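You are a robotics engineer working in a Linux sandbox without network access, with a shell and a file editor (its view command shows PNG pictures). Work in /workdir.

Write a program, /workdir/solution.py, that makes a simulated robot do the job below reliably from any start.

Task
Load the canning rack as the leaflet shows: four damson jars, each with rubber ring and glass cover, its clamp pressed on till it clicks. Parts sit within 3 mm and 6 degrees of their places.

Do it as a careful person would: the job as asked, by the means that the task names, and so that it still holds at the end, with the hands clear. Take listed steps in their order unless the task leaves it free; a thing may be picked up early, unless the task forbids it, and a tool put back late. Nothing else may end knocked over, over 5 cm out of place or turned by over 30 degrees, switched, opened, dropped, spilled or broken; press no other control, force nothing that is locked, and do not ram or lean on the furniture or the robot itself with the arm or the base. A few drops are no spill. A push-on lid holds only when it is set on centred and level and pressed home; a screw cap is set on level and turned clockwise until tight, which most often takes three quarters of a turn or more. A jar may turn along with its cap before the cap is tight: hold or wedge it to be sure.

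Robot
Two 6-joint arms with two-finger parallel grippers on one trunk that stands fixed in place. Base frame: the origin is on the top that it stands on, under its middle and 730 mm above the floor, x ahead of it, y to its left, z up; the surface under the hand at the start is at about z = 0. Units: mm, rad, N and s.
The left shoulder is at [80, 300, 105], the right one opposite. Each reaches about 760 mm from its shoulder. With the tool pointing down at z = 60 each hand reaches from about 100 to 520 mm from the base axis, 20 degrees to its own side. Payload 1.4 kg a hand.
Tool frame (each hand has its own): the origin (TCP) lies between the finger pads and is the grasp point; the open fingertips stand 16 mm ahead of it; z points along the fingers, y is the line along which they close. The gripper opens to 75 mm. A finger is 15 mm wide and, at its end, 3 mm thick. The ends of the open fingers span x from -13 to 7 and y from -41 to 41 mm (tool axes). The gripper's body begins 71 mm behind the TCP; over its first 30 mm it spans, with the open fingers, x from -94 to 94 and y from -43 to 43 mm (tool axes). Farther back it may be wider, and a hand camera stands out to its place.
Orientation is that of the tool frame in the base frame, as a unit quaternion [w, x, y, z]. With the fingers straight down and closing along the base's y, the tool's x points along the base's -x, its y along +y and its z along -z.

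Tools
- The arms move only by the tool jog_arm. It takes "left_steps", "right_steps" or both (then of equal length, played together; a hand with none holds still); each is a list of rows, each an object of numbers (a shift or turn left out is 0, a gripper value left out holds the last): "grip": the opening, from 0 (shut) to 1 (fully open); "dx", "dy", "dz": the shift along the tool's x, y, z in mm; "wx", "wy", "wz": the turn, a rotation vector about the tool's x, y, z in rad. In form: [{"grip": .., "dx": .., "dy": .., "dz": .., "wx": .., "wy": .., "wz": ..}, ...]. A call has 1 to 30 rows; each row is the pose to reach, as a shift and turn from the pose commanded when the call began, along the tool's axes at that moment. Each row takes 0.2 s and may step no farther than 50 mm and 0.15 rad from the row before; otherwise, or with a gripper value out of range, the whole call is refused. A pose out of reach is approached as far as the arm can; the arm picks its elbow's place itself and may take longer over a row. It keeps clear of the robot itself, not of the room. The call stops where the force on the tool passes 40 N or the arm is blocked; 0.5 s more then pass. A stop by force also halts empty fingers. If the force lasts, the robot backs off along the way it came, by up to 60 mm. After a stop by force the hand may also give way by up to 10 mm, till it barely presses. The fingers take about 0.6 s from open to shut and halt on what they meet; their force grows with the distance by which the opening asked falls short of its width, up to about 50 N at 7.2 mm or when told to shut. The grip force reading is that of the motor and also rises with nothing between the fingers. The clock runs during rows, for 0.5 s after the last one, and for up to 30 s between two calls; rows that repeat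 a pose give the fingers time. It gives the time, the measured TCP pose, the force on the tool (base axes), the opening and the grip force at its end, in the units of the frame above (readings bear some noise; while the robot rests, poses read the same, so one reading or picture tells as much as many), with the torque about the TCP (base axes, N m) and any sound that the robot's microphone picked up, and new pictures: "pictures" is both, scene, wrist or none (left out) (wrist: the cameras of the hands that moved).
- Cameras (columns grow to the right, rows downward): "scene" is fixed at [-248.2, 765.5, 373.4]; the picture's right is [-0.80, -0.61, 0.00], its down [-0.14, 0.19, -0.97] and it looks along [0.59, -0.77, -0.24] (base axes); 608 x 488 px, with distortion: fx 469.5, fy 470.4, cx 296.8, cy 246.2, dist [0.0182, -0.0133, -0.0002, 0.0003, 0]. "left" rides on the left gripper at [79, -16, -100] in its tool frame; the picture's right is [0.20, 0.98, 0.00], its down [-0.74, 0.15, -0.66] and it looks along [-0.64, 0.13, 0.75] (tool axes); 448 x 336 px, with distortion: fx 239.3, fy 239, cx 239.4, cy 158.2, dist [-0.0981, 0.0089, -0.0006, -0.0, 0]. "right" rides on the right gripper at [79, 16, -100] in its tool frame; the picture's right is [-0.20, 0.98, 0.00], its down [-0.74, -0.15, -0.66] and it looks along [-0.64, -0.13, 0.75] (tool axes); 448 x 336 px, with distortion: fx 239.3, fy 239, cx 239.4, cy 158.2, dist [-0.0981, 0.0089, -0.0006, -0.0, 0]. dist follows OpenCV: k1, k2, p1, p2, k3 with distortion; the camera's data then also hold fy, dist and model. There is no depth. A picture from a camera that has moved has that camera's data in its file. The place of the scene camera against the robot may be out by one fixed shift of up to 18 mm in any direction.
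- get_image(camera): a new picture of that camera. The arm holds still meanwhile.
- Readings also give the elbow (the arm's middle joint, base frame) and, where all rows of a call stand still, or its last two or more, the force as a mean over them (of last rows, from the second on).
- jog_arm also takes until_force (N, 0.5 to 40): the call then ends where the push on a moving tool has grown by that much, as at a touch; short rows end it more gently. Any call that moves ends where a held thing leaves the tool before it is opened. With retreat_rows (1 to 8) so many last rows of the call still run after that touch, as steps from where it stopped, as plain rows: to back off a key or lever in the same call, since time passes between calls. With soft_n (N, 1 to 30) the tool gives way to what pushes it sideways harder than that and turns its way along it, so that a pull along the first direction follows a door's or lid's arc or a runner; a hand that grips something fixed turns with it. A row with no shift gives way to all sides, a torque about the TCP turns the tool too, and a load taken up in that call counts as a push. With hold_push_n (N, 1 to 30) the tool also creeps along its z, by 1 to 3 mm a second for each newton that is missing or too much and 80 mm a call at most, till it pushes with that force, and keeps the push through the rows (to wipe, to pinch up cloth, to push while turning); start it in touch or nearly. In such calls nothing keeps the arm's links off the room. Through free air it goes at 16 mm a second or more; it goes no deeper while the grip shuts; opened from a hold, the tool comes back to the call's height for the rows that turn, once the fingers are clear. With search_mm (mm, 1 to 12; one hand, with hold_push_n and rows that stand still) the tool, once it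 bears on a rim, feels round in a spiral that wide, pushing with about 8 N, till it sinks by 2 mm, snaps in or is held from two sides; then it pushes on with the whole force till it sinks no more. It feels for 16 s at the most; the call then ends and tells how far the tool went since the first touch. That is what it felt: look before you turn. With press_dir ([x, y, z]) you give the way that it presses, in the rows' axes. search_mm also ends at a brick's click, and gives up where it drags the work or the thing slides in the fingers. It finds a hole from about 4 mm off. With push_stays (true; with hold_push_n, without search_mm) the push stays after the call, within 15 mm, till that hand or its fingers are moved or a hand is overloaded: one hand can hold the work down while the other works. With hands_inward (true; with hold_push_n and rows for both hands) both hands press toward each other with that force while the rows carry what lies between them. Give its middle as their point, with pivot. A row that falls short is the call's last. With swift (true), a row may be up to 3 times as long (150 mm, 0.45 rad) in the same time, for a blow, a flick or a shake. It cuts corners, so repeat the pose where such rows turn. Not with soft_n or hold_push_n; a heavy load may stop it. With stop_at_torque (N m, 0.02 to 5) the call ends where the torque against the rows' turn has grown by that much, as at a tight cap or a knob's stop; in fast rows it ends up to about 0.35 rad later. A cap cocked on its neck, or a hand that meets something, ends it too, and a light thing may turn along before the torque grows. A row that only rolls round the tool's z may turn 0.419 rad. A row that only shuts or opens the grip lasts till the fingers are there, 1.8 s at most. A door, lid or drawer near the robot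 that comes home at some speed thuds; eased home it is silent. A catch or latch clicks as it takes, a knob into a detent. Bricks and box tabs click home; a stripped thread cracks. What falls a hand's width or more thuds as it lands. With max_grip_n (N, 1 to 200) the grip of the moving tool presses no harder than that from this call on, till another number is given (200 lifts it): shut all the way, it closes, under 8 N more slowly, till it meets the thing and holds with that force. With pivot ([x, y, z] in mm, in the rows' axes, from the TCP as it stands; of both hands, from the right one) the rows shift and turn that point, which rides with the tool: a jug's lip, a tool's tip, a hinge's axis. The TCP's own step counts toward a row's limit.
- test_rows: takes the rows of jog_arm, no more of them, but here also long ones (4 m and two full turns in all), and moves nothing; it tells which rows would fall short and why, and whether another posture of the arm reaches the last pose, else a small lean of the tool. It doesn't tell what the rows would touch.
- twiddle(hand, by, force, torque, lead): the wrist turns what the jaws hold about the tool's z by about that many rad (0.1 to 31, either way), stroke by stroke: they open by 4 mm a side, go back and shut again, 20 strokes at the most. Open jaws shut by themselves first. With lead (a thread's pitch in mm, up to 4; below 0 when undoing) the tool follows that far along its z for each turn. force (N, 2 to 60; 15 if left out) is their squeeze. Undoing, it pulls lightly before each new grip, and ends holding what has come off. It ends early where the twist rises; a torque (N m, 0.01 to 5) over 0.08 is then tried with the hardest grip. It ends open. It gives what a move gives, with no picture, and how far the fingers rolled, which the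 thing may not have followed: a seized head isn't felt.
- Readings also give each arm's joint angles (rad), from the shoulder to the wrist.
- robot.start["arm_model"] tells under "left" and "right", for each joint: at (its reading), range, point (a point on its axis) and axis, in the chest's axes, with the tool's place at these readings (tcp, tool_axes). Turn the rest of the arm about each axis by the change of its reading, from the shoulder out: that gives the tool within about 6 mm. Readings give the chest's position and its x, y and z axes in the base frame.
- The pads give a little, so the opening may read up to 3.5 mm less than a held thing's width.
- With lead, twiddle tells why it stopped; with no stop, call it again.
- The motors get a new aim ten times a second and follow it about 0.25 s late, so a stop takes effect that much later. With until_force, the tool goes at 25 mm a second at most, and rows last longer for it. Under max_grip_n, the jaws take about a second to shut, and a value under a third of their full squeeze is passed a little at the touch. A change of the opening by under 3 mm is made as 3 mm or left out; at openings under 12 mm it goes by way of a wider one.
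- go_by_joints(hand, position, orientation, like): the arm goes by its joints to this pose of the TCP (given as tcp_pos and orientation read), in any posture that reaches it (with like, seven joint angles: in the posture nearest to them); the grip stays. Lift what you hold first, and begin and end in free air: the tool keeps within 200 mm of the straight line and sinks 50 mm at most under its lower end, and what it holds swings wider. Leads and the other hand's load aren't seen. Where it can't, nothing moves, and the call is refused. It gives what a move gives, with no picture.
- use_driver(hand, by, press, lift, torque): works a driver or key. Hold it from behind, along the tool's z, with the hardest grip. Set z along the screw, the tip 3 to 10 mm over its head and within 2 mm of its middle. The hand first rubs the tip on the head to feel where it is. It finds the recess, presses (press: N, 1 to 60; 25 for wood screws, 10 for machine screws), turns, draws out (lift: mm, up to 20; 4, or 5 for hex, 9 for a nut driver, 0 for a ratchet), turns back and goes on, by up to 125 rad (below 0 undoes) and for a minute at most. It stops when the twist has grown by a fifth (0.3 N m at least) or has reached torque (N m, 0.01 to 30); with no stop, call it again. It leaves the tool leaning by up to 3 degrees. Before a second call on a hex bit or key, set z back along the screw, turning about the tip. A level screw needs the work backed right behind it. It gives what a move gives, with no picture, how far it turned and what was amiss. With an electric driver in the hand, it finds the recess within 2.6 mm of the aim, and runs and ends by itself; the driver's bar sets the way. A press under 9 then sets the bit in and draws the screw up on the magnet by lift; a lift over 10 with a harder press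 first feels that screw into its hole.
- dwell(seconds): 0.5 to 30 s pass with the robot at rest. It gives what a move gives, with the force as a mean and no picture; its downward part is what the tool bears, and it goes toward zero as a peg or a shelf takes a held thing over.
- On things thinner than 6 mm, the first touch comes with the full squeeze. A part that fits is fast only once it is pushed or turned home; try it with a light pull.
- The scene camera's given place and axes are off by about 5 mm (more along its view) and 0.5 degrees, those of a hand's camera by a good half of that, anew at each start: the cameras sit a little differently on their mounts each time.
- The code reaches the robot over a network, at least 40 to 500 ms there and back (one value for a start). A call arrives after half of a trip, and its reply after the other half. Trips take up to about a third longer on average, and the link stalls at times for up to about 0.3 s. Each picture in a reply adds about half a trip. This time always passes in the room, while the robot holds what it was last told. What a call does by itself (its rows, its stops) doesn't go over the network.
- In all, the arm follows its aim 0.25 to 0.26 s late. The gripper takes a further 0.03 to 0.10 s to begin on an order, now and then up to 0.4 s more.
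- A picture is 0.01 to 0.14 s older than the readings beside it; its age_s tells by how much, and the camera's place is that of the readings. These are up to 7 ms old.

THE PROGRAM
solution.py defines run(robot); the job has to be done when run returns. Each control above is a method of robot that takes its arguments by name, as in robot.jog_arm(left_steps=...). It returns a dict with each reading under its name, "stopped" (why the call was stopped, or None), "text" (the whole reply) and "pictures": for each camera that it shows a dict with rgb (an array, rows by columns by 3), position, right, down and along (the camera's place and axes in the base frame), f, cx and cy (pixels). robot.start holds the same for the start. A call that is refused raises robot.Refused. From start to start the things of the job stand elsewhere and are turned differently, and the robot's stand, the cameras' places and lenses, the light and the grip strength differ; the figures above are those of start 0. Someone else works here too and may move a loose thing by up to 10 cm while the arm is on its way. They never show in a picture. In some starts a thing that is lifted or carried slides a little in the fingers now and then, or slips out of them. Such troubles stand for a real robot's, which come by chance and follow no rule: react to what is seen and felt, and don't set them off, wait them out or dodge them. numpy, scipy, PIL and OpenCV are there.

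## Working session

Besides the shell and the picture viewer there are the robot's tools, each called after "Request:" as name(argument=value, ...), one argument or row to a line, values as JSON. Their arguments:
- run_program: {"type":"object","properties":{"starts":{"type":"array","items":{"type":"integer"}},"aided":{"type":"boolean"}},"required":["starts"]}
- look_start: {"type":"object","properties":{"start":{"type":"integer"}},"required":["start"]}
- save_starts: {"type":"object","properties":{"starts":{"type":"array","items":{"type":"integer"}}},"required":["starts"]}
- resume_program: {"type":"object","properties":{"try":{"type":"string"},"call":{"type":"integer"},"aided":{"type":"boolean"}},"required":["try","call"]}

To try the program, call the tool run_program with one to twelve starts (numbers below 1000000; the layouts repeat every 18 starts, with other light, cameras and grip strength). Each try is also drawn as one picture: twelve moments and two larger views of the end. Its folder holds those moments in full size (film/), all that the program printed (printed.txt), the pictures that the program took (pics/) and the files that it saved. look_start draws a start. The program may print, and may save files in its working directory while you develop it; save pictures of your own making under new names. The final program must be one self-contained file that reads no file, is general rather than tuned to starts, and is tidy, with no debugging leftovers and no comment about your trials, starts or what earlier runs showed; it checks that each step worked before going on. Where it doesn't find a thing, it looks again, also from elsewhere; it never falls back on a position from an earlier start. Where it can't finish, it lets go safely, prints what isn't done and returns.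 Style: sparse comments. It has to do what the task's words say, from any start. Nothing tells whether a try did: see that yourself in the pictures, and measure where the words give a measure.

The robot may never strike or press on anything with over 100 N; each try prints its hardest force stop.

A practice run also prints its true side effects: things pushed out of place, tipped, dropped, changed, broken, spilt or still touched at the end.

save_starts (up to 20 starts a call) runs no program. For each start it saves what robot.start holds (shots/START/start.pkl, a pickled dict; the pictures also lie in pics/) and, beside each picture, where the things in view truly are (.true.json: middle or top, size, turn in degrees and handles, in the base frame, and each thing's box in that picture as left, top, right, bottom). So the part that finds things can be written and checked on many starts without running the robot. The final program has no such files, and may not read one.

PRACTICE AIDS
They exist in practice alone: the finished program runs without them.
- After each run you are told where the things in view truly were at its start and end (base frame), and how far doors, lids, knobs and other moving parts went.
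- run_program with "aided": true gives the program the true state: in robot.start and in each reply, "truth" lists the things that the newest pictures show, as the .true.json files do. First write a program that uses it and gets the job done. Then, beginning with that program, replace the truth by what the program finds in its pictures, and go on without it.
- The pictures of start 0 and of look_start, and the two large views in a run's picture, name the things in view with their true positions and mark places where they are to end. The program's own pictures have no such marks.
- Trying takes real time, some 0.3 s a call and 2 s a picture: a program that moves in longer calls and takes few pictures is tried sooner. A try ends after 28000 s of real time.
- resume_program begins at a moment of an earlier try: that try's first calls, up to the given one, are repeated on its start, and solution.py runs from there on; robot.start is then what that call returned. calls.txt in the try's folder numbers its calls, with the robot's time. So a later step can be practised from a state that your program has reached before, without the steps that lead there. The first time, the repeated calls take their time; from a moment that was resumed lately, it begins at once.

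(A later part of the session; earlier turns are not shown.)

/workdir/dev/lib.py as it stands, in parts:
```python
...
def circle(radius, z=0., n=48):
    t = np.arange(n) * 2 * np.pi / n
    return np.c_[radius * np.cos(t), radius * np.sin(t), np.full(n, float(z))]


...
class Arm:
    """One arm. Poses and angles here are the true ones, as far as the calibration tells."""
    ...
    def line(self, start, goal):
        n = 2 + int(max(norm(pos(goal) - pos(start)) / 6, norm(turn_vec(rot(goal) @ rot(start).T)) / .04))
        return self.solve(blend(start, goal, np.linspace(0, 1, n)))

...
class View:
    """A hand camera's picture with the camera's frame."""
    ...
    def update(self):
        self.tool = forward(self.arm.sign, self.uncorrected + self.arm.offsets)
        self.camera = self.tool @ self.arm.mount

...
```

```bash
cd /workdir && cat src/b_arm.py src/c_view.py dev/build.sh dev/rec.py
```

```text
# ------------------------------------------------------------------- an arm

FRICTION_LAG = np.radians([.3, .95, .85, .9, .7, .75])
GEAR_PLAY = np.radians([.17, 0, 0, .06, .1, .13])
SAG = np.radians([0, .12, 0, .6, 1.2, 1.2])
SERVO_STIFFNESS = np.array([80., 80., 80., 10., 10., 10.])
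OPENING = 75.


class Arm:
    """One arm. Poses and angles here are the true ones, as far as the calibration tells."""

    def __init__(self, robot, side):
        self.robot, self.side = robot, side
        self.sign = 1 if side == 'left' else -1
        self.offsets = np.zeros(6)
        s = self.sign
        axes = np.array([[.204 * s, .979, 0], [-.739, .154 * s, -.656], [-.643, .133 * s, .754]]).T
        self.nominal_mount = frame([78.8, -16.3 * s, -100.2], Rotation.from_matrix(axes).as_matrix())
        self.mount = self.nominal_mount
        self.load = 0.
        self.play = np.zeros(6)
        self.read = None
        self.sounds = ''
        self.take(robot.start)
        self.command = self.read.copy()
        self.doubt = 1.

    def take(self, reply):
        key = self.side + '_'
        q, s = reply[key + 'joint angles'], self.sign
        a = np.array([-s * q[0], q[1], q[3] - np.pi / 2, q[4] - np.pi / 2, s * (q[5] - np.pi / 2), s * q[6]])
        p = pos(forward(s, a))
        J = jacobian(s, a, p)
        a += J.T @ np.linalg.solve(J @ J.T + 300. ** 2 * np.eye(3), reply[key + 'tcp_pos'] - p)
        if self.read is not None:
            self.play = np.clip(self.play - (a - self.read), -GEAR_PLAY, GEAR_PLAY)
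        self.read = a
        self.gap = reply[key + 'finger_gap']
        self.force = np.array(reply[key + 'force'], float)
        self.sounds += ' '.join(re.findall(r'.*(?:sound|heard|click|thud).*', reply['text']))

    def bend(self, a):
        return SAG * gravity_torque(self.sign, a, self.load)

    @property
    def uncorrected(self):
        return self.read + self.play + self.bend(self.read)

    @property
    def angles(self):
        return self.uncorrected + self.offsets

    @property
    def pose(self):
        return forward(self.sign, self.angles)

    def to_read(self, a):
        return a - self.offsets - self.bend(a - self.offsets)

    def room(self, a):
        """How far (rad) the nearest joint is from its end; negative out of range."""
        r = a - self.offsets
        return np.nan_to_num(np.minimum(r - JOINT_LOW, JOINT_HIGH - r).min(-1), nan=-1.)

    def solve(self, T):
        return inverse(self.sign, T)

    def line(self, start, goal):
        n = 2 + int(max(norm(pos(goal) - pos(start)) / 6, norm(turn_vec(rot(goal) @ rot(start).T)) / .04))
        return self.solve(blend(start, goal, np.linspace(0, 1, n)))

    def send(self, commands, grip=None, **options):
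        """Play joint commands as rows; tells whether all of them ran."""
        commands = np.clip(np.atleast_2d(commands), JOINT_LOW - .03, JOINT_HIGH + .03)
        chain = [self.command]
        for c in commands:
            step = inv(forward(self.sign, chain[-1])) @ forward(self.sign, c)
            n = 1 + int(max(norm(pos(step)) / 46, norm(turn_vec(rot(step))) / .14))
            chain += list(np.linspace(chain[-1], c, n + 1)[1:])
        for first in range(1, len(chain), 30):
            part = np.array(chain[first:first + 30])
            steps = inv(forward(self.sign, self.command)) @ forward(self.sign, part)
            rows = [dict(zip(('dx', 'dy', 'dz', 'wx', 'wy', 'wz'), row))
                    for row in np.c_[pos(steps), turn_vec(rot(steps))].tolist()]
            if grip is not None:
                rows[0]['grip'] = float(np.clip(grip / OPENING, 0, 1))
            reply = self.robot.jog_arm(**{self.side + '_steps': rows}, **options)
            self.take(reply)
            if reply['stopped'] or 'out of reach' in reply['text']:
                way = np.linspace(np.r_[[self.command], part[:-1]], part, 12).reshape(-1, 6)
                here = pos(forward(self.sign, self.read))
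                self.command = way[np.argmin(norm(pos(forward(self.sign, way)) - here))]
                if reply['stopped'] is None or norm(pos(forward(self.sign, self.command)) - here) > 20:
                    self.command = self.read.copy()
                self.doubt = 1.
                return False
            self.command = part[-1]
        return True

    def drive(self, targets, hold=1, touching=False, **options):
        """Follow joint readings, leading each joint by its friction."""
        at, lead, run = self.read.copy(), np.zeros(6), np.zeros(6)
        start, commands = at.copy(), []
        for target in targets:
            move = target - at
            going = np.abs(move) > 1e-3
            run = np.where(going, np.where(move * run > 0, run, 0) + move, run)
            lead = np.where(going, np.sign(move), lead)
            at = np.where(going, target, at)
            commands.append(at + lead * FRICTION_LAG)
        done = self.send(commands + commands[-1:] * hold, **options)
        if done and not touching:
            miss = self.read - at
            sliding = (np.abs(run) > .015) | ((lead != 0) & (np.abs(self.read - start) > .002) & (miss * lead > 0))
            stuck = (lead != 0) & (miss * lead < 0)
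            self.command = self.command + np.where(sliding | stuck, max(self.doubt, .6) * miss, 0)
            self.doubt *= .7
        return done

    def follow(self, path, speed=35., **options):
        """Along true joint angles, easing in and out; speed in mm a row."""
        path = np.r_[[self.angles], path]
        T = forward(self.sign, path)
        spin = norm(turn_vec(rot(T[1:]) @ rot(T[:-1]).swapaxes(-1, -2)))
        swing = np.abs(np.diff(path, axis=0)).max(1)
        along = np.r_[0, np.cumsum(np.maximum(norm(np.diff(pos(T), axis=0)), 280 * np.maximum(spin, swing)) + 1e-6)]
        n = int(along[-1] / speed) + 1
        weights = np.r_[.5, np.ones(n - 1), .5, .2] if n > 1 else np.array([.7, .3])
        marks = np.cumsum(weights) / weights.sum() * along[-1]
        targets = np.stack([np.interp(marks, along, path[:, j]) for j in range(6)], 1)
        targets = self.to_read(targets)
        targets[-1] += GEAR_PLAY * np.sign(targets[-1] - targets[max(len(targets) - 3, 0)])
        return self.drive(targets, **options)

    def straight(self, goal, speed=20., **options):
        path = self.line(self.pose, goal)[1:]
        if np.any(self.room(path) < -.06):
            raise Trouble('out of reach')
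        return self.follow(path, speed, **options)

    def settle(self, goal, point=(0, 0, 0), across=.8, height=1.5, tilt=1.2, tries=9):
        """Nudge the joints until a point of the tool is where the goal has it."""
        target = apply(goal, [point])[0]
        whole = self.solve(goal)
        for k in range(tries):
            T = self.pose
            error = target - apply(T, [point])[0]
            off = np.degrees(norm(turn_vec(rot(goal) @ rot(T).T)))
            if norm(error[:2]) < across and abs(error[2]) < height and off < tilt + .15 * k:
                return True
            if (off > tilt + .15 * k or norm(error) > 6) and not np.isnan(whole).any():
                move = whole - self.angles
                move *= np.abs(move) > np.radians([.12, .15, .2, .3, .3, .4])
            else:
                J = jacobian(self.sign, self.angles, target)
                move, best = None, np.inf
                scale = np.array([1, 1, across / height])
                for n in (1, 2, 3):
                    for joints in map(list, combinations(range(5), n)):
                        d = np.linalg.lstsq(J[:, joints] * scale[:, None], error * scale, rcond=None)[0]
                        jitter = .003 * norm(J[:, joints].T * scale)
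                        cost = (norm((J[:, joints] @ d - error) * scale) ** 2 + jitter @ jitter
                                + 3000 * np.sum((d - np.nan_to_num(whole - self.angles)[joints]) ** 2)
                                - 3000 * np.sum(np.nan_to_num(whole - self.angles)[joints] ** 2))
                        if cost < best:
                            move, best = np.zeros(6), cost
                            move[joints] = d
            self.nudge(move)
        return False

    def nudge(self, move, **options):
        slack = np.where(np.abs(move) > 1e-3, self.play + GEAR_PLAY * np.sign(move), 0)
        return self.drive([self.read + move + slack], **options)

    def grip(self, gap, squeeze=200):
        reply = self.robot.jog_arm(**{self.side + '_steps': [{'grip': float(np.clip(gap / OPENING, 0, 1))}] * 3},
                                   max_grip_n=squeeze)
        self.take(reply)
        return self.gap

    def look(self):
        reply = self.robot.get_image(camera=self.side)
        if self.side + '_joint angles' in reply:
            self.take(reply)
        return View(reply['pictures'][self.side], self)


# ----------------------------------------------------------------- pictures

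class View:
    """A hand camera's picture with the camera's frame."""

    def __init__(self, picture, arm):
        self.rgb = np.asarray(picture['rgb'])
        self.K = np.array([[picture['f'], 0, picture['cx']],
                           [0, picture.get('fy', picture['f']), picture['cy']], [0, 0, 1.]])
        self.dist = np.array(picture.get('dist', np.zeros(5)), float)
        self.arm, self.gap, self.uncorrected = arm, arm.gap, arm.uncorrected
        self.log = np.log(self.rgb.astype(np.float32) + 12)
        self.grey = np.log(self.rgb.astype(np.float32).mean(2) + 12)
        self.update()

    def update(self):
        self.tool = forward(self.arm.sign, self.uncorrected + self.arm.offsets)
        self.camera = self.tool @ self.arm.mount

    def project(self, points, camera=None):
        camera = self.camera if camera is None else camera
        X = (np.asarray(points, float) - pos(camera)) @ rot(camera)
        z = np.maximum(X[..., 2], 1e-3)
        x, y = X[..., 0] / z, X[..., 1] / z
        r = np.minimum(x * x + y * y, 3)
        k1, k2, p1, p2, k3 = self.dist
        g = 1 + r * (k1 + r * (k2 + r * k3))
        return np.stack([(x * g + 2 * p1 * x * y + p2 * (r + 2 * x * x)) * self.K[0, 0] + self.K[0, 2],
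                         (y * g + p1 * (r + 2 * y * y) + 2 * p2 * x * y) * self.K[1, 1] + self.K[1, 2]], -1)

    def rays(self, uv):
        uv = np.asarray(uv, float)
        flat = cv2.undistortPointsIter(uv.reshape(-1, 1, 2), self.K, self.dist, None, None, (3, 20, 1e-9))
        rays = np.c_[flat.reshape(-1, 2), np.ones(len(flat))] @ rot(self.camera).T
        return rays.reshape(uv.shape[:-1] + (3,))

    def on_level(self, uv, z):
        d = self.rays(uv)
        return pos(self.camera) + d * ((z - self.camera[2, 3]) / np.minimum(d[..., 2], -1e-3))[..., None]

    def inside(self, uv, margin=2):
        h, w = self.grey.shape
        return (uv[..., 0] > margin) & (uv[..., 0] < w - 1 - margin) & (uv[..., 1] > margin) & (uv[..., 1] < h - 1 - margin)


def sample(image, uv):
    flat = np.clip(uv, -9, 9999).reshape(-1, 2).astype(np.float32)
    n = len(flat)
    flat = np.r_[flat, np.zeros((-n % 512 if n else 512, 2), np.float32)].reshape(-1, 512, 2)
    out = cv2.remap(image, flat, None, cv2.INTER_LINEAR, borderMode=cv2.BORDER_REPLICATE)
    return out.reshape((-1,) + image.shape[2:])[:n].reshape(uv.shape[:-1] + image.shape[2:])
#!/bin/sh
# build.sh [main file]: dev build
cd /workdir
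if [ -n "$1" ]; then cat $(ls src/*.py | grep -v z_run) "$@" dev/rec.py > solution.py; else cat src/*.py dev/rec.py > solution.py; fi
cat $(ls src/*.py) > dev/lib.py
python3 -m py_compile solution.py


# ---- dev recorder
import pickle, sys, time, traceback
np.set_printoptions(precision=2, suppress=True, linewidth=200)
REC = []
class Rec:
    def __init__(s, robot):
        s.r = robot; s.start = robot.start; s.Refused = robot.Refused; s.truth = robot.start.get('truth'); s.n = 0
        REC.append(('start', {}, s.slim(robot.start)))
    def slim(s, d):
        d = dict(d)
        d['pictures'] = {c: dict(p, rgb=cv2.imencode('.png', np.asarray(p['rgb']))[1]) for c, p in (d.get('pictures') or {}).items()}
        return d
    def __getattr__(s, name):
        def call(**kw):
            d = getattr(s.r, name)(**kw); s.n += 1
            REC.append((name, kw, s.slim(d)))
            if d.get('truth'): s.truth = d['truth']
            return d
        return call
NOTES = []
def note(tag, **kw):
    NOTES.append((len(REC) - 1, tag, kw))
OUT = []
def say(*a):
    OUT.append(f'[{len(REC)-1}] ' + ' '.join(str(np.round(x, 2)) if isinstance(x, (float, np.floating)) else str(x) for x in a))
_init = View.__init__
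def _vinit(self, picture, arm):
    _init(self, picture, arm); self.n = len(REC) - 1
    note('view', side=arm.side, unc=self.uncorrected, offsets=arm.offsets.copy(), mount=arm.mount.copy(), gap=arm.gap)
View.__init__ = _vinit
_run = run
def run(robot):
    t0 = time.process_time()
    try: _run(Rec(robot))
    except Exception:
        OUT.append(traceback.format_exc()); print(traceback.format_exc()[-900:])
    OUT.append(f'cpu {time.process_time()-t0:.0f}')
    pickle.dump((REC, NOTES), open('log.pkl', 'wb')); open('out.txt', 'w').write('\n'.join(OUT) + '\n')
```

```bash
cd /workdir && cat dev/rack0.py dev/cal1.py dev/mont.py dev/base0.py; ls dev/e*.py; cat dev/e6.py
```

```text
from base0 import *
from scipy.optimize import least_squares
from scipy import ndimage as ndi
PITCH=16.58;PZ=16.
def rect(c,C,z,half=150,res=.75):
    g=np.arange(-half,half+1e-6,res);X,Y=np.meshgrid(g,g,indexing='ij')
    uv=c.proj(np.stack([X+C[0],Y+C[1],0*X+z],-1)).astype(np.float32)
    im=cv2.remap(c.rgb,uv[...,0],uv[...,1],cv2.INTER_LINEAR,borderMode=cv2.BORDER_REPLICATE)
    h,w=c.rgb.shape[:2];m=(uv[...,0]>2)&(uv[...,0]<w-3)&(uv[...,1]>2)&(uv[...,1]<h-3)
    return im,m,g
def dots(c,C):
    im,m,g=rect(c,C,PZ);G=np.log(im.astype(np.float32).mean(2)+12)
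    s=2.0/.75;B=cv2.GaussianBlur(G,(0,0),s)
    gx,gy=np.gradient(B);xx,xy=np.gradient(gx);yy=np.gradient(gy)[1]
    lo=((xx+yy)/2-np.sqrt(((xx-yy)/2)**2+xy**2))*s*s;hi=(xx+yy)*s*s-lo
    pk=(lo==ndi.maximum_filter(lo,11))&(lo>.008)&(lo>.45*hi)&m
    i,j=np.nonzero(pk);k=(i>0)&(j>0)&(i<len(g)-1)&(j<len(g)-1);i,j=i[k],j[k]
    T=xx+yy
    di=np.clip((T[i-1,j]-T[i+1,j])/(2*(T[i-1,j]-2*T[i,j]+T[i+1,j])-1e-12),-1,1);dj=np.clip((T[i,j-1]-T[i,j+1])/(2*(T[i,j-1]-2*T[i,j]+T[i,j+1])-1e-12),-1,1)
    return np.c_[g[i]+di*.75,g[j]+dj*.75]
def lattice(D):
    best=None
    for s in range(len(D)):
        d=D-D[s];n=np.linalg.norm(d,axis=1);nb=d[(n>12)&(n<22)]
        if len(nb)<3: continue
        ij=np.round(nb/PITCH);k=(np.abs(ij).sum(1)==1)&(np.linalg.norm(nb-ij*PITCH,axis=1)<4)
        if k.sum()<3 or np.linalg.matrix_rank(ij[k])<2: continue
        A=np.linalg.lstsq(ij[k],nb[k],rcond=None)[0];H=np.linalg.inv(np.r_[np.c_[A.T,D[s]],[[0,0,1]]])
        for rad in (2.5,4,6,9,13):
            u=np.c_[D,np.ones(len(D))]@H.T;u=u[:,:2]/u[:,2:];ij=np.round(u)
            k=(np.linalg.norm(u-ij,axis=1)<(.14 if rad<9 else .08))&(np.linalg.norm(ij,axis=1)<rad)
            if k.sum()<6: break
            if rad<4 or k.sum()<14: H=np.r_[np.linalg.lstsq(np.c_[D[k],np.ones(k.sum())],ij[k],rcond=None)[0].T,[[0,0,1]]]
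            else: H=cv2.findHomography(D[k],ij[k],0)[0]
            if H is None: break
        else:
            if best is None or k.sum()>best[0].sum(): best=(k,ij[k],H)
    return best
def pnp(c,P,uv):
    f=lambda x:(c.proj(P,c.p+x[:3],rv(x[3:]/200)@c.R)-uv).ravel()
    r=least_squares(f,np.zeros(6),loss='soft_l1',f_scale=.3)
    return c.p+r.x[:3],rv(r.x[3:]/200)@c.R,np.sqrt(np.mean(r.fun**2))
def edge_score(c,G,P,p,R):
    uv=c.proj(P,p,R);t=np.roll(uv,-1,0)-np.roll(uv,1,0);t/=np.linalg.norm(t,axis=1)[:,None]+1e-9
    gx=ndi.map_coordinates(G[0],uv.T[::-1],order=1);gy=ndi.map_coordinates(G[1],uv.T[::-1],order=1)
    return np.sum(np.minimum(np.abs(gx*t[:,1]-gy*t[:,0]),.1)-np.minimum(np.abs(gx*t[:,0]+gy*t[:,1]),.1))
def locate(c,C):
    D=dots(c,C);b=lattice(D)
    if b is None or b[0].sum()<15: return None
    k,ij,H=b;uv=c.proj(np.c_[D[k]+C[:2],np.full(k.sum(),PZ)])
    o=H@[0,0,1];ij=ij-np.round(o[:2]/o[2])
    P=np.c_[ij*PITCH+C[:2],np.full(len(ij),PZ)];p,R,e=pnp(c,P,uv)
    B=cv2.GaussianBlur(np.log(c.rgb.astype(np.float32).mean(2)+12),(0,0),1);G=np.gradient(B)[::-1]
    sc={}
    for a in range(-2,3):
        for bb in range(-2,3):
            sh=np.array([a,bb,0])*PITCH
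            s=edge_score(c,G,circle([C[0],C[1],PZ],112,200),p+sh,R)
            for x in(-53,53):
                for y in(-53,53): s+=edge_score(c,G,circle([C[0]+x,C[1]+y,PZ+17],32,60),p+sh,R)
            sc[a,bb]=s-.5*(np.linalg.norm(ij+[a,bb],axis=1)>6.2).sum()
    o=sorted(sc,key=sc.get)[::-1];sh=np.r_[o[0],0]*PITCH
    return p+sh,R,e,len(ij),sc[o[0]]-sc[o[1]]
if __name__=='__main__':
    import sys
    out={}
    for n,C in (('1',(327,-50)),('19',(327,-50)),('0',(377,-100)),('2',(377,0))):
        L=[e for e in pickle.load(open(f'runs/005_start{n}/log.pkl','rb')) if e['d']['pictures']]
        for e in L:
            c=Cam(e['d']['pictures'][e['h']]);r=locate(c,np.array(C,float))
            if r is None: continue
            out.setdefault((n,e['h']),[]).append((e,r,C))
            
    print({k:len(v) for k,v in out.items()})
    pickle.dump(out,open('v/cal.pkl','wb'))
from base0 import *
from scipy.optimize import least_squares
out=pickle.load(open('v/cal.pkl','rb'))
def mounts(h):
    s=SG[h];M=np.array([[.204*s,.979,0],[-.739,.154*s,-.656],[-.643,.133*s,.754]]).T;u,_,v=np.linalg.svd(M);return np.array([78.8,-16.3*s,-100.2]),u@v
def tau(h,a):
    R1=Rz(a[0]);o=[np.array([60,300*SG[h],105.])];ax=[R1[:,2],R1[:,1],R1[:,1],R1[:,1]]
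    o.append(o[0]+R1@[20,0,0]);o.append(o[1]+R1@Ry(a[1])@[0,0,264]);o.append(o[2]+R1@Ry(a[1]+a[2])@[245,0,60])
    R=R1@Ry(a[1]+a[2]+a[3]);o.append(o[3]+R@[0,0,-74]);ax.append(R[:,0]);R=R@Rx(a[4]);o.append(o[4]);ax.append(R[:,2]);R=R@Rz(a[5])
    ms=[(1,1.47,(o[1]+o[2])/2),(2,.98,(o[2]+o[3])/2),(3,.47,o[3]+(o[4]-o[3])*.7),(4,.4,o[4]+R@[0,0,-20]),(5,.7,o[4]+R@[-10,0,-80])]
    return np.array([sum(np.cross(c-o[j],[0,0,-9.81e-3*m])@ax[j] for k,m,c in ms if k>=j) for j in range(6)])
D={}
for key,L in out.items():
    h=key[1];D[key]=[]
    for e,r,C in L:
        a=toa(h,e['d'][h+'_joint angles']);lag=a-ik(h,e['cp'],e['cR']);D[key].append([a,tau(h,a),lag,r,np.r_[C,16.]])
    ml=np.median([d[2] for d in D[key]],0)
    for d in D[key]: d[2]=np.tanh(np.degrees(d[2]-ml)/.4)
def fit(keys,sag,bl,scale,tb=0):
    def res(z,raw=False):
        O=[];P=[]
        for n,key in enumerate(keys):
            h=key[1];m=mounts(h);x=z[20+12*n:32+12*n]
            for a,t,lag,r,Cc in D[key]:
                p,R=fk(h,a+np.radians(x[:6]+sag*z[:6]*t+bl*z[6:12]*lag+tb*z[14:20]*np.tanh(t/.1)))
                p,R=p+R@(m[0]+x[6:9]),R@rv(np.radians(x[9:12]))@m[1]
                seen=p+R@r[1].T@(Cc-r[0])*(1+scale*z[12]/100)
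                O.append(np.r_[seen-Cc-[0,0,z[13]],np.degrees(logr(R@r[1].T))*4])
            P+=[x[:6]/2,x[6:9]/2,x[9:12]/.3]
        O=np.array(O)
        return O if raw else np.r_[O.ravel(),np.concatenate(P),z[:20]/3]
    r=least_squares(res,np.zeros(20+12*len(keys)),max_nfev=8)
    o=res(r.x,True);o[:,3:]/=4
    print(sag,bl,scale,tb,'sag',r.x[:6].round(2),'bl',r.x[6:12].round(2),'scale,z',r.x[12:14].round(2),'tb',r.x[14:20].round(2),'rms',o.std(0).round(2))
    return r.x
K=list(D)
if __name__=='__main__':
    fit(K,0,0,0);fit(K,1,0,0);fit(K,1,1,0,0);x=fit(K,1,1,1,1)
    for n,k in enumerate(K): print(k,x[20+12*n:32+12*n].round(2))
import sys,cv2,numpy as np
# usage: mont.py out cols scale rot files...
out,cols,sc,rot=sys.argv[1],int(sys.argv[2]),float(sys.argv[3]),int(sys.argv[4])
ims=[]
for f in sys.argv[5:]:
    i=cv2.imread(f)
    if rot: i=i[::-1,::-1].copy()
    i=cv2.resize(i,None,fx=sc,fy=sc,interpolation=cv2.INTER_CUBIC if sc>=1 else cv2.INTER_AREA)
    cv2.putText(i,f.split('/')[-1][:-4],(3,14),0,0.5,(0,255,255),1)
    ims.append(i)
h=max(i.shape[0] for i in ims);w=max(i.shape[1] for i in ims)
ims=[cv2.copyMakeBorder(i,0,h-i.shape[0],0,w-i.shape[1],0) for i in ims]
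while len(ims)%cols: ims.append(np.zeros_like(ims[0]))
cv2.imwrite(out,np.vstack([np.hstack(ims[k:k+cols]) for k in range(0,len(ims),cols)]))
import numpy as np, cv2, pickle, time
from scipy.spatial.transform import Rotation as Rot
np.set_printoptions(precision=3, suppress=True, linewidth=200)
def rv(v): return Rot.from_rotvec(np.asarray(v,float)).as_matrix()
def logr(R): return Rot.from_matrix(R).as_rotvec()
def qmat(q): return Rot.from_quat([q[1],q[2],q[3],q[0]]).as_matrix()
DOWN=np.diag([-1.,1,-1])
def ori(yaw=0,pitch=0,roll=0):
    # yaw about base z; pitch>0 leans the fingers outward; roll about tool z
    return rv([0,0,np.radians(yaw)])@rv([0,-np.radians(pitch),0])@DOWN@rv([0,0,np.radians(roll)])
LOG=[]
class Arm:
    def __init__(s,robot,h):
        s.r=robot;s.h=h;s.take(robot.start);s.cp=s.p.copy();s.cR=s.R.copy()
    def take(s,d):
        s.d=d;s.p=np.array(d[s.h+'_tcp_pos'],float);s.R=qmat(d[s.h+'_orientation']);s.q=np.array(d[s.h+'_joint angles'])
        s.F=np.array(d[s.h+'_force']);s.gap=d[s.h+'_finger_gap']
    def rows(s,p,R,step=30,ang=0.12,grip=None,hold=0):
        dp=s.cR.T@(np.asarray(p,float)-s.cp);w=logr(s.cR.T@R)
        n=max(1,int(np.ceil(max(np.linalg.norm(dp)/step,np.linalg.norm(w)/ang))))
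        rows=[dict(zip(('dx','dy','dz','wx','wy','wz'),map(float,np.r_[dp,w]*(i+1)/n))) for i in range(n)]
        rows+= [dict(rows[-1]) for _ in range(hold)]
        if grip is not None: rows[0]['grip']=grip
        return rows
    def go(s,p,R=None,step=30,ang=.12,grip=None,hold=0,say=False,**kw):
        R=s.cR if R is None else R
        rows=s.rows(p,R,step,ang,grip,hold)
        if len(rows)>30:
            s.go((s.cp+p)/2,s.cR@rv(logr(s.cR.T@R)/2),step,ang,grip,say=False);return s.go(p,R,step,ang,grip,hold,say,**kw)
        d=s.r.jog_arm(**{s.h+'_steps':rows},**kw);s.take(d);s.cp=np.array(p,float);s.cR=R
        LOG.append(dict(h=s.h,cp=s.cp,cR=s.cR,d=d))
        if say or d['stopped']: print(s.h,'t',d['time_s'],'cmd',s.cp,'err',s.p-s.cp,np.degrees(logr(s.R@s.cR.T)),'F',s.F,'gap',s.gap,'q',s.q,d['stopped'])
        return d
    def look(s,p,R,**kw): return s.go(p,R,hold=2,pictures='wrist',**kw)
def dump(n='log.pkl'): pickle.dump(LOG,open(n,'wb'))
def Rx(a): c,s=np.cos(a),np.sin(a); return np.array([[1,0,0],[0,c,-s],[0,s,c]])
def Ry(a): c,s=np.cos(a),np.sin(a); return np.array([[c,0,s],[0,1,0],[-s,0,c]])
def Rz(a): c,s=np.cos(a),np.sin(a); return np.array([[c,-s,0],[s,c,0],[0,0,1]])
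SG={'left':1,'right':-1}
def toa(h,q):
    s=SG[h];return np.array([-s*q[0],q[1],q[3]-np.pi/2,q[4]-np.pi/2,s*(q[5]-np.pi/2),s*q[6]])
def fk(h,a):
    R1=Rz(a[0]);p=np.array([60,300*SG[h],105.])+R1@[20,0,0]
    p=p+R1@Ry(a[1])@[0,0,264];p=p+R1@Ry(a[1]+a[2])@[245,0,60]
    R=R1@Ry(a[1]+a[2]+a[3]);p=p+R@[0,0,-74]
    R=R@Rx(a[4])@Rz(a[5]);return p+R@[-44,0,-166.3],R@DOWN
LO=np.array([-2.5,-1.5,-1.5,-3.05,-1.5,-2.03]);HI=np.array([2.5,2.0,1.45,-.06,1.5,2.03])
def ik(h,p,R):
    M=R@DOWN;w=p-M@[-44,0,-166.3]-[60,300*SG[h],105]
    a1=np.arctan2(w[1],w[0]);N=Rz(-a1)@M
    b=np.arctan2(N[0,2],N[2,2]);a5=-np.arcsin(N[1,2]);a6=np.arctan2(N[1,0],N[1,1])
    x=np.hypot(w[0],w[1])-20+74*np.sin(b);z=w[2]+74*np.cos(b)
    L1,L2=264,np.hypot(245,60);D=np.hypot(x,z)
    if D>L1+L2-2 or D<30: return None
    a2=np.arctan2(x,z)-np.arccos((L1*L1+D*D-L2*L2)/(2*L1*D))
    a23=np.arctan2(60,245)-np.arctan2(z-L1*np.cos(a2),x-L1*np.sin(a2))
    return np.array([a1,a2,a23-a2,b-a23,a5,a6])
def ok(h,p,R):
    a=ik(h,np.array(p,float),R);return a is not None and (a>LO).all() and (a<HI).all()
class Cam:
    def __init__(s,pic):
        s.rgb=pic['rgb'];s.p=np.array(pic['position'],float)
        M=np.c_[pic['right'],pic['down'],pic['along']];u,_,vt=np.linalg.svd(M);s.R=u@vt
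        s.K=np.array([[pic['f'],0,pic['cx']],[0,pic.get('fy',pic['f']),pic['cy']],[0,0,1.]]);s.dist=np.array(pic.get('dist',np.zeros(5)),float)
    def proj(s,P,p=None,R=None):
        p=s.p if p is None else p;R=s.R if R is None else R
        X=(np.asarray(P,float)-p)@R;z=np.maximum(X[...,2],1e-3);x=X[...,0]/z;y=X[...,1]/z
        r=np.minimum(x*x+y*y,3);k1,k2,p1,p2,k3=s.dist;g=1+r*(k1+r*(k2+r*k3))
        return np.stack([(x*g+2*p1*x*y+p2*(r+2*x*x))*s.K[0,0]+s.K[0,2],(y*g+p1*(r+2*y*y)+2*p2*x*y)*s.K[1,1]+s.K[1,2]],-1)
    def rays(s,uv):
        uv=np.asarray(uv,float);n=cv2.undistortPointsIter(uv.reshape(-1,1,2),s.K,s.dist,None,None,(3,20,1e-9)).reshape(-1,2)
        return (np.c_[n,np.ones(len(n))]@s.R.T).reshape(uv.shape[:-1]+(3,))
    def onz(s,uv,z):
        d=s.rays(uv);return s.p+d*((z-s.p[2])/d[...,2])[...,None]
def circle(c,r,n=48,R=np.eye(3)):
    t=np.arange(n)*2*np.pi/n;return np.asarray(c,float)+np.c_[np.cos(t),np.sin(t),0*t]@R.T*r
def poly(im,uv,col=(0,255,0),sc=1,closed=True):
    cv2.polylines(im,[np.round(((np.clip(uv,-3000,3000)+.5)*sc-.5)*8).astype(np.int32)],closed,col,1,cv2.LINE_AA,3)
def save(f,ims,cols=4):
    ims=list(ims)
    while len(ims)%cols: ims.append(np.zeros_like(ims[0]))
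    cv2.imwrite(f,np.vstack([np.hstack(ims[k:k+cols]) for k in range(0,len(ims),cols)])[...,::-1])
dev/e1.py
dev/e2.py
dev/e3.py
dev/e4.py
dev/e5.py
dev/e6.py
def run(robot):
    rng=np.random.default_rng(0)
    for side in ('left','right'):
        A=Arm(robot,side);s=A.sign
        A.straight(frame([350,280*s,150],tool_axes(0,12)))
        A.straight(frame([330,230*s,125],tool_axes(-15*s,0)))
        for g in (75,62,48,34,20,8,0):
            A.grip(g);A.look();say(side,'gap',A.gap)
        A.grip(75)
        for k in range(14):
            while 1:
                G=frame([rng.uniform(250,430),s*rng.uniform(30,350),rng.uniform(125,160)],tool_axes(-s*rng.uniform(0,50),rng.uniform(5,25),rng.uniform(-40,40)))
                if A.room(A.solve(G))>.05: break
            A.follow(np.linspace(A.angles,A.solve(G),20));e0=pos(A.pose)-pos(G);r0=np.degrees(A.angles-A.solve(G));n=robot.n
            ok=A.settle(G);say(side,e0,r0,'->',ok,robot.n-n,pos(A.pose)-pos(G),np.degrees(turn_vec(rot(G)@rot(A.pose).T)))
        A.straight(frame([350,300*s,150],tool_axes(0,12)))
```

View /workdir/start0/pics/000_scene.png

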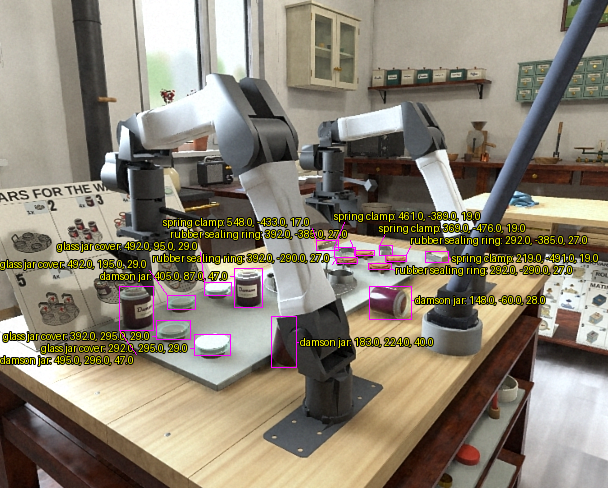

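```bash
cd /workdir && ls v runs/006_start1 runs/006_start1/pics runs/009_start2/pics; python3 -c "
import json
for s in (0,9,3):
    import glob
    seen={}
    for f in sorted(glob.glob(f'shots/{s}/pics/*.true.json')):
        d=json.load(open(f))
        print(f,type(d))
        break
print(json.dumps(d)[:1500])
"
```

```text
runs/006_start1:
calls.txt
film
film.png
log.pkl
pics
printed.txt
solution.py

runs/006_start1/pics:
000_left.json
000_left.png
000_right.json
000_right.png
000_scene.json
000_scene.png
006_right.json
006_right.png
008_right.json
008_right.png
011_right.json
011_right.png
013_right.json
013_right.png
018_right.json
018_right.png
022_right.json
022_right.png
026_right.json
026_right.png
029_right.json
029_right.png
033_left.json
033_left.png
037_left.json
037_left.png
040_left.json
040_left.png
044_left.json
044_left.png
048_left.json
048_left.png

runs/009_start2/pics:
000_left.json
000_left.png
000_right.json
000_right.png
000_scene.json
000_scene.png
005_left.json
005_left.png
007_left.json
007_left.png
009_left.json
009_left.png
011_left.json
011_left.png
014_left.json
014_left.png
016_left.json
016_left.png
018_left.json
018_left.png
082_right.json
082_right.png
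084_right.json
084_right.png
087_right.json
087_right.png
089_right.json
089_right.png
091_right.json
091_right.png
094_right.json
094_right.png
096_right.json
096_right.png

v:
a.png
b.png
cal.pkl
sc0.png
sc1.png
sc2.png
shots/0/pics/000_left.true.json <class 'dict'>
shots/9/pics/000_left.true.json <class 'dict'>
shots/3/pics/000_left.true.json <class 'dict'>
{"time_s": 0.0, "things": [{"name": "damson jar", "centre": [150.0, 50.0, 28.0], "size": [58.0, 58.0, 70.0], "yaw": -86.0, "tilt": 88, "foot_top_z": [-14.0, 70.0]}, {"name": "rubber sealing ring", "centre": [292.0, -90.0, 27.0], "size": [57.0, 56.0, 2.0], "yaw": -90.0, "tilt": 0, "foot_top_z": [26.0, 29.0]}, {"name": "glass jar cover", "centre": [292.0, 495.0, 29.0], "size": [58.0, 58.0, 11.0], "yaw": -90.0, "tilt": 0, "foot_top_z": [23.0, 34.0], "box": [173, 136, 229, 182]}, {"name": "damson jar", "centre": [143.0, 382.0, 28.0], "size": [58.0, 58.0, 70.0], "yaw": 94.0, "tilt": 88, "foot_top_z": [-14.0, 69.0], "box": [24, -40, 125, 38]}, {"name": "rubber sealing ring", "centre": [292.0, -185.0, 27.0], "size": [57.0, 56.0, 2.0], "yaw": -90.0, "tilt": 0, "foot_top_z": [26.0, 29.0]}, {"name": "glass jar cover", "centre": [392.0, 495.0, 29.0], "size": [58.0, 58.0, 11.0], "yaw": -90.0, "tilt": 0, "foot_top_z": [23.0, 34.0], "box": [169, 197, 213, 228]}, {"name": "damson jar", "centre": [392.0, 295.0, 47.0], "size": [58.0, 58.0, 70.0], "yaw": -81.0, "tilt": 0, "foot_top_z": [12.0, 82.0], "box": [2, 157, 75, 223]}, {"name": "rubber sealing ring", "centre": [392.0, -90.0, 27.0], "size": [57.0, 56.0, 2.0], "yaw": -90.0, "tilt": 0, "foot_top_z": [26.0, 29.0]}, {"name": "glass jar cover", "centre": [492.0, 395.0, 29.0], "size": [58.0, 58.0, 11.0], "yaw": -90.0, "tilt": 0, "foot_top_z": [23.0, 34.0]}, {"name": "damson jar", "centre":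 [413.0, 410.0, 47.0], "size": [58.0, 58.0, 70.0], "yaw
```

```bash
cd /workdir && python3 dev/mont.py v/a.png 4 1 1 runs/006_start1/pics/0{06,08,11,13,18,22,26,29}_right.png runs/006_start1/pics/0{33,37,40,44}_left.png; python3 dev/mont.py v/b.png 3 1.3 0 runs/009_start2/pics/0{05,09,11,14,16,18}_left.png
```

```text
(no output)
```

View /workdir/v/a.png

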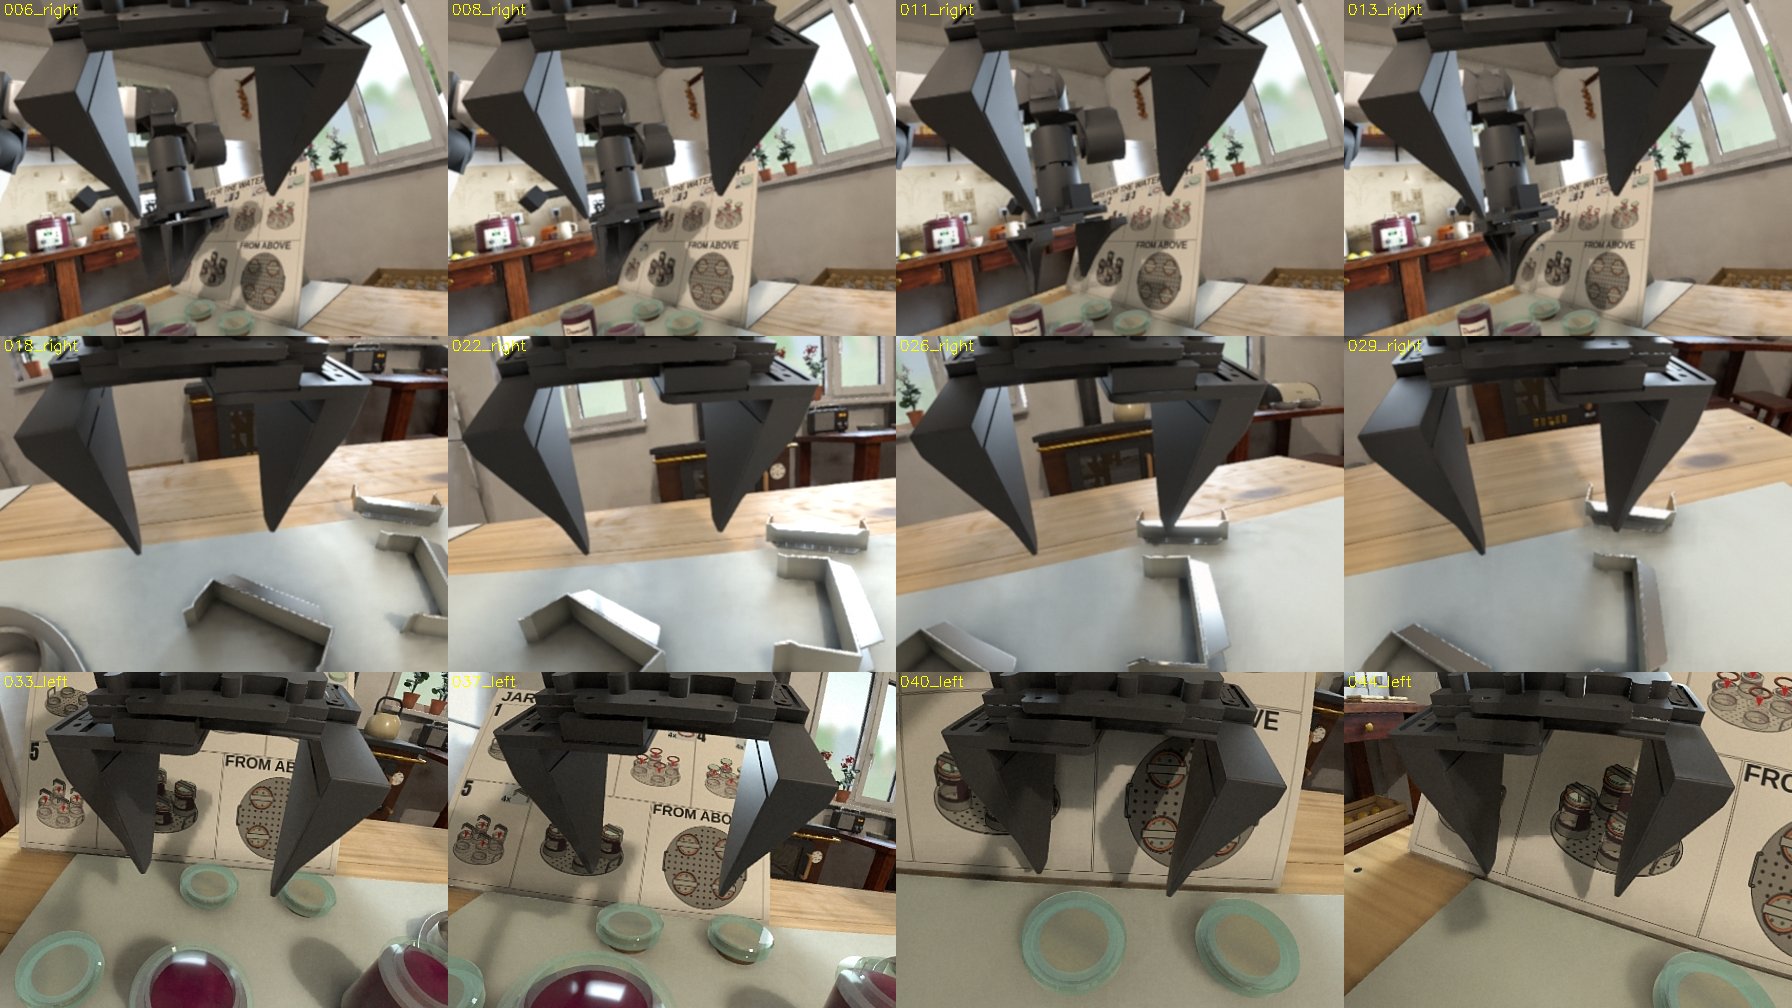

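View /workdir/v/b.png

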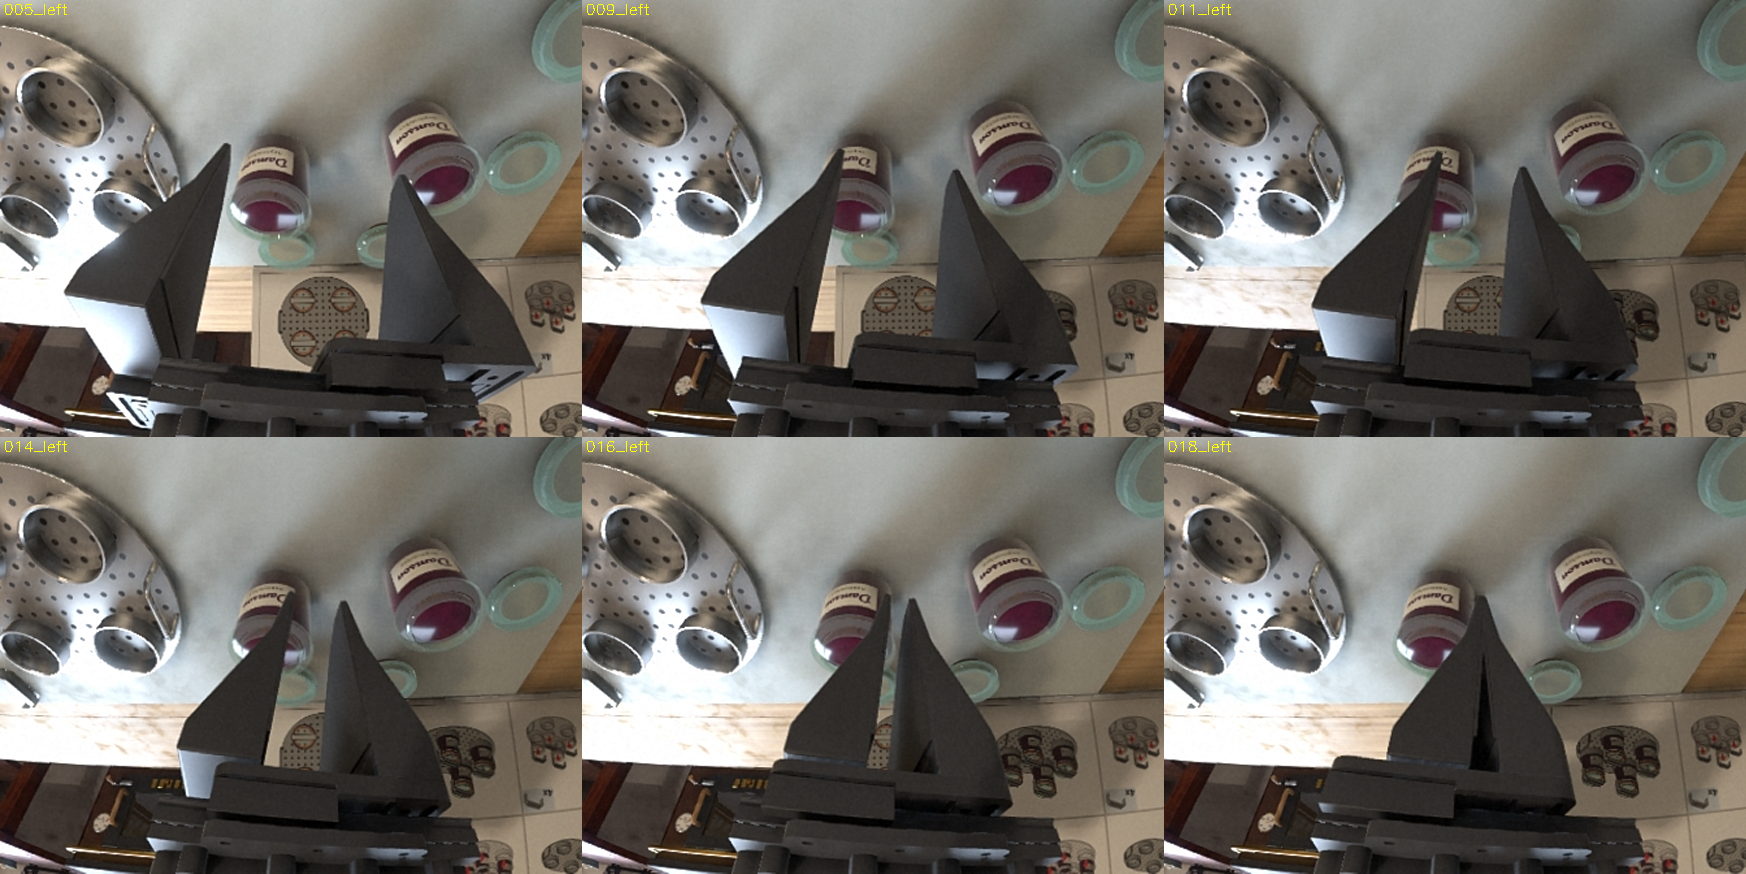

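```bash
cd /workdir && cat > dev/dv.py <<'E'
import sys,pickle,types
sys.path.insert(0,'/workdir/dev')
from lib import *
np.set_printoptions(precision=2, suppress=True, linewidth=200)
def dec(p): return dict(p,rgb=cv2.imdecode(p['rgb'],1)) if np.ndim(p['rgb'])<3 else p
class FakeRobot:
    def __init__(s,start): s.start=start
def load(run):
    REC,NOTES=pickle.load(open(f'/workdir/runs/{run}/log.pkl','rb'));return REC,NOTES
def views(run,want=None):
    REC,NOTES=load(run);out=[]
    for n,tag,kw in NOTES:
        if tag!='view' or (want is not None and n not in want): continue
        A=Arm(FakeRobot(REC[0][2]),kw['side']);A.offsets=kw['offsets'];A.mount=kw['mount'];A.gap=kw['gap']
        d=REC[n][2];v=View(dec(d['pictures'][kw['side']]),A);v.uncorrected=kw['unc'];v.update();v.n=n;v.truth=d.get('truth');v.reply=d;out.append(v)
    return out
def shot(s,side):
    st=pickle.load(open(f'/workdir/shots/{s}/start.pkl','rb'));A=Arm(FakeRobot(st),side);return View(st['pictures'][side],A)
def poly(im,uv,col=(0,255,0),sc=1,closed=True,o=(0,0)):
    cv2.polylines(im,[np.round(((np.clip(uv,-3000,3000)-o+.5)*sc-.5)*8).astype(np.int32)],closed,col,1,cv2.LINE_AA,3)
def dotsat(im,uv,col=(0,255,0),sc=1,o=(0,0),r=1):
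    for p in np.reshape(uv,(-1,2)): cv2.circle(im,tuple(np.round(((np.clip(p,-3000,3000)-o+.5)*sc-.5)*8).astype(int).tolist()),int(r*8),col,-1,cv2.LINE_AA,3)
def big(rgb,sc,gamma=1): return cv2.resize((255*(rgb/255.)**gamma).astype(np.uint8),None,fx=sc,fy=sc,interpolation=cv2.INTER_CUBIC)
def label(im,t,at=(3,14)): cv2.putText(im,str(t),at,0,0.5,(255,255,0),1);return im
def save(f,ims,cols=4):
    ims=list(ims);h=max(i.shape[0] for i in ims);w=max(i.shape[1] for i in ims)
    ims=[cv2.copyMakeBorder(i,0,h-i.shape[0],0,w-i.shape[1],0) for i in ims];cols=min(cols,len(ims))
    while len(ims)%cols: ims.append(np.zeros_like(ims[0]))
    cv2.imwrite('/workdir/v/'+f,np.vstack([np.hstack(ims[k:k+cols]) for k in range(0,len(ims),cols)])[...,::-1])
def grid(im,sc,o=(0,0),step=20):
    for x in range(-(-int(o[0])//step)*step,int(o[0]+im.shape[1]/sc),step):
        X=int((x-o[0]+.5)*sc);cv2.line(im,(X,0),(X,8),(255,255,0));cv2.putText(im,str(x),(X+2,18),0,.35,(255,255,0))
        for y in range(-(-int(o[1])//step)*step,int(o[1]+im.shape[0]/sc),step):
            Y=int((y-o[1]+.5)*sc);cv2.circle(im,(X,Y),1,(255,255,0),-1);cv2.putText(im,str(y),(2,Y),0,.35,(255,255,0))
    return im
E
cat > dev/t.py <<'E'
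from dv import *
V=views('009_start2')
print([(v.n,v.arm.side,v.gap) for v in V])
o=(30,90)
save('a.png',[grid(big(V[0].rgb[90:,30:430],4,.6),4,o)],1)
save('b.png',[grid(big(V[7].rgb[90:,30:430],4,.6),4,o)],1)
E
cd dev && python3 t.py
```

```text
[(4, 'left', 75.0), (6, 'left', 62.0), (8, 'left', 48.0), (10, 'left', 34.0), (12, 'left', 20.0), (14, 'left', 8.0), (16, 'left', 0.0), (67, 'right', 75.0), (69, 'right', 62.0), (71, 'right', 48.0), (73, 'right', 34.0), (75, 'right', 20.0), (77, 'right', 8.0), (79, 'right', 0.0)]
```

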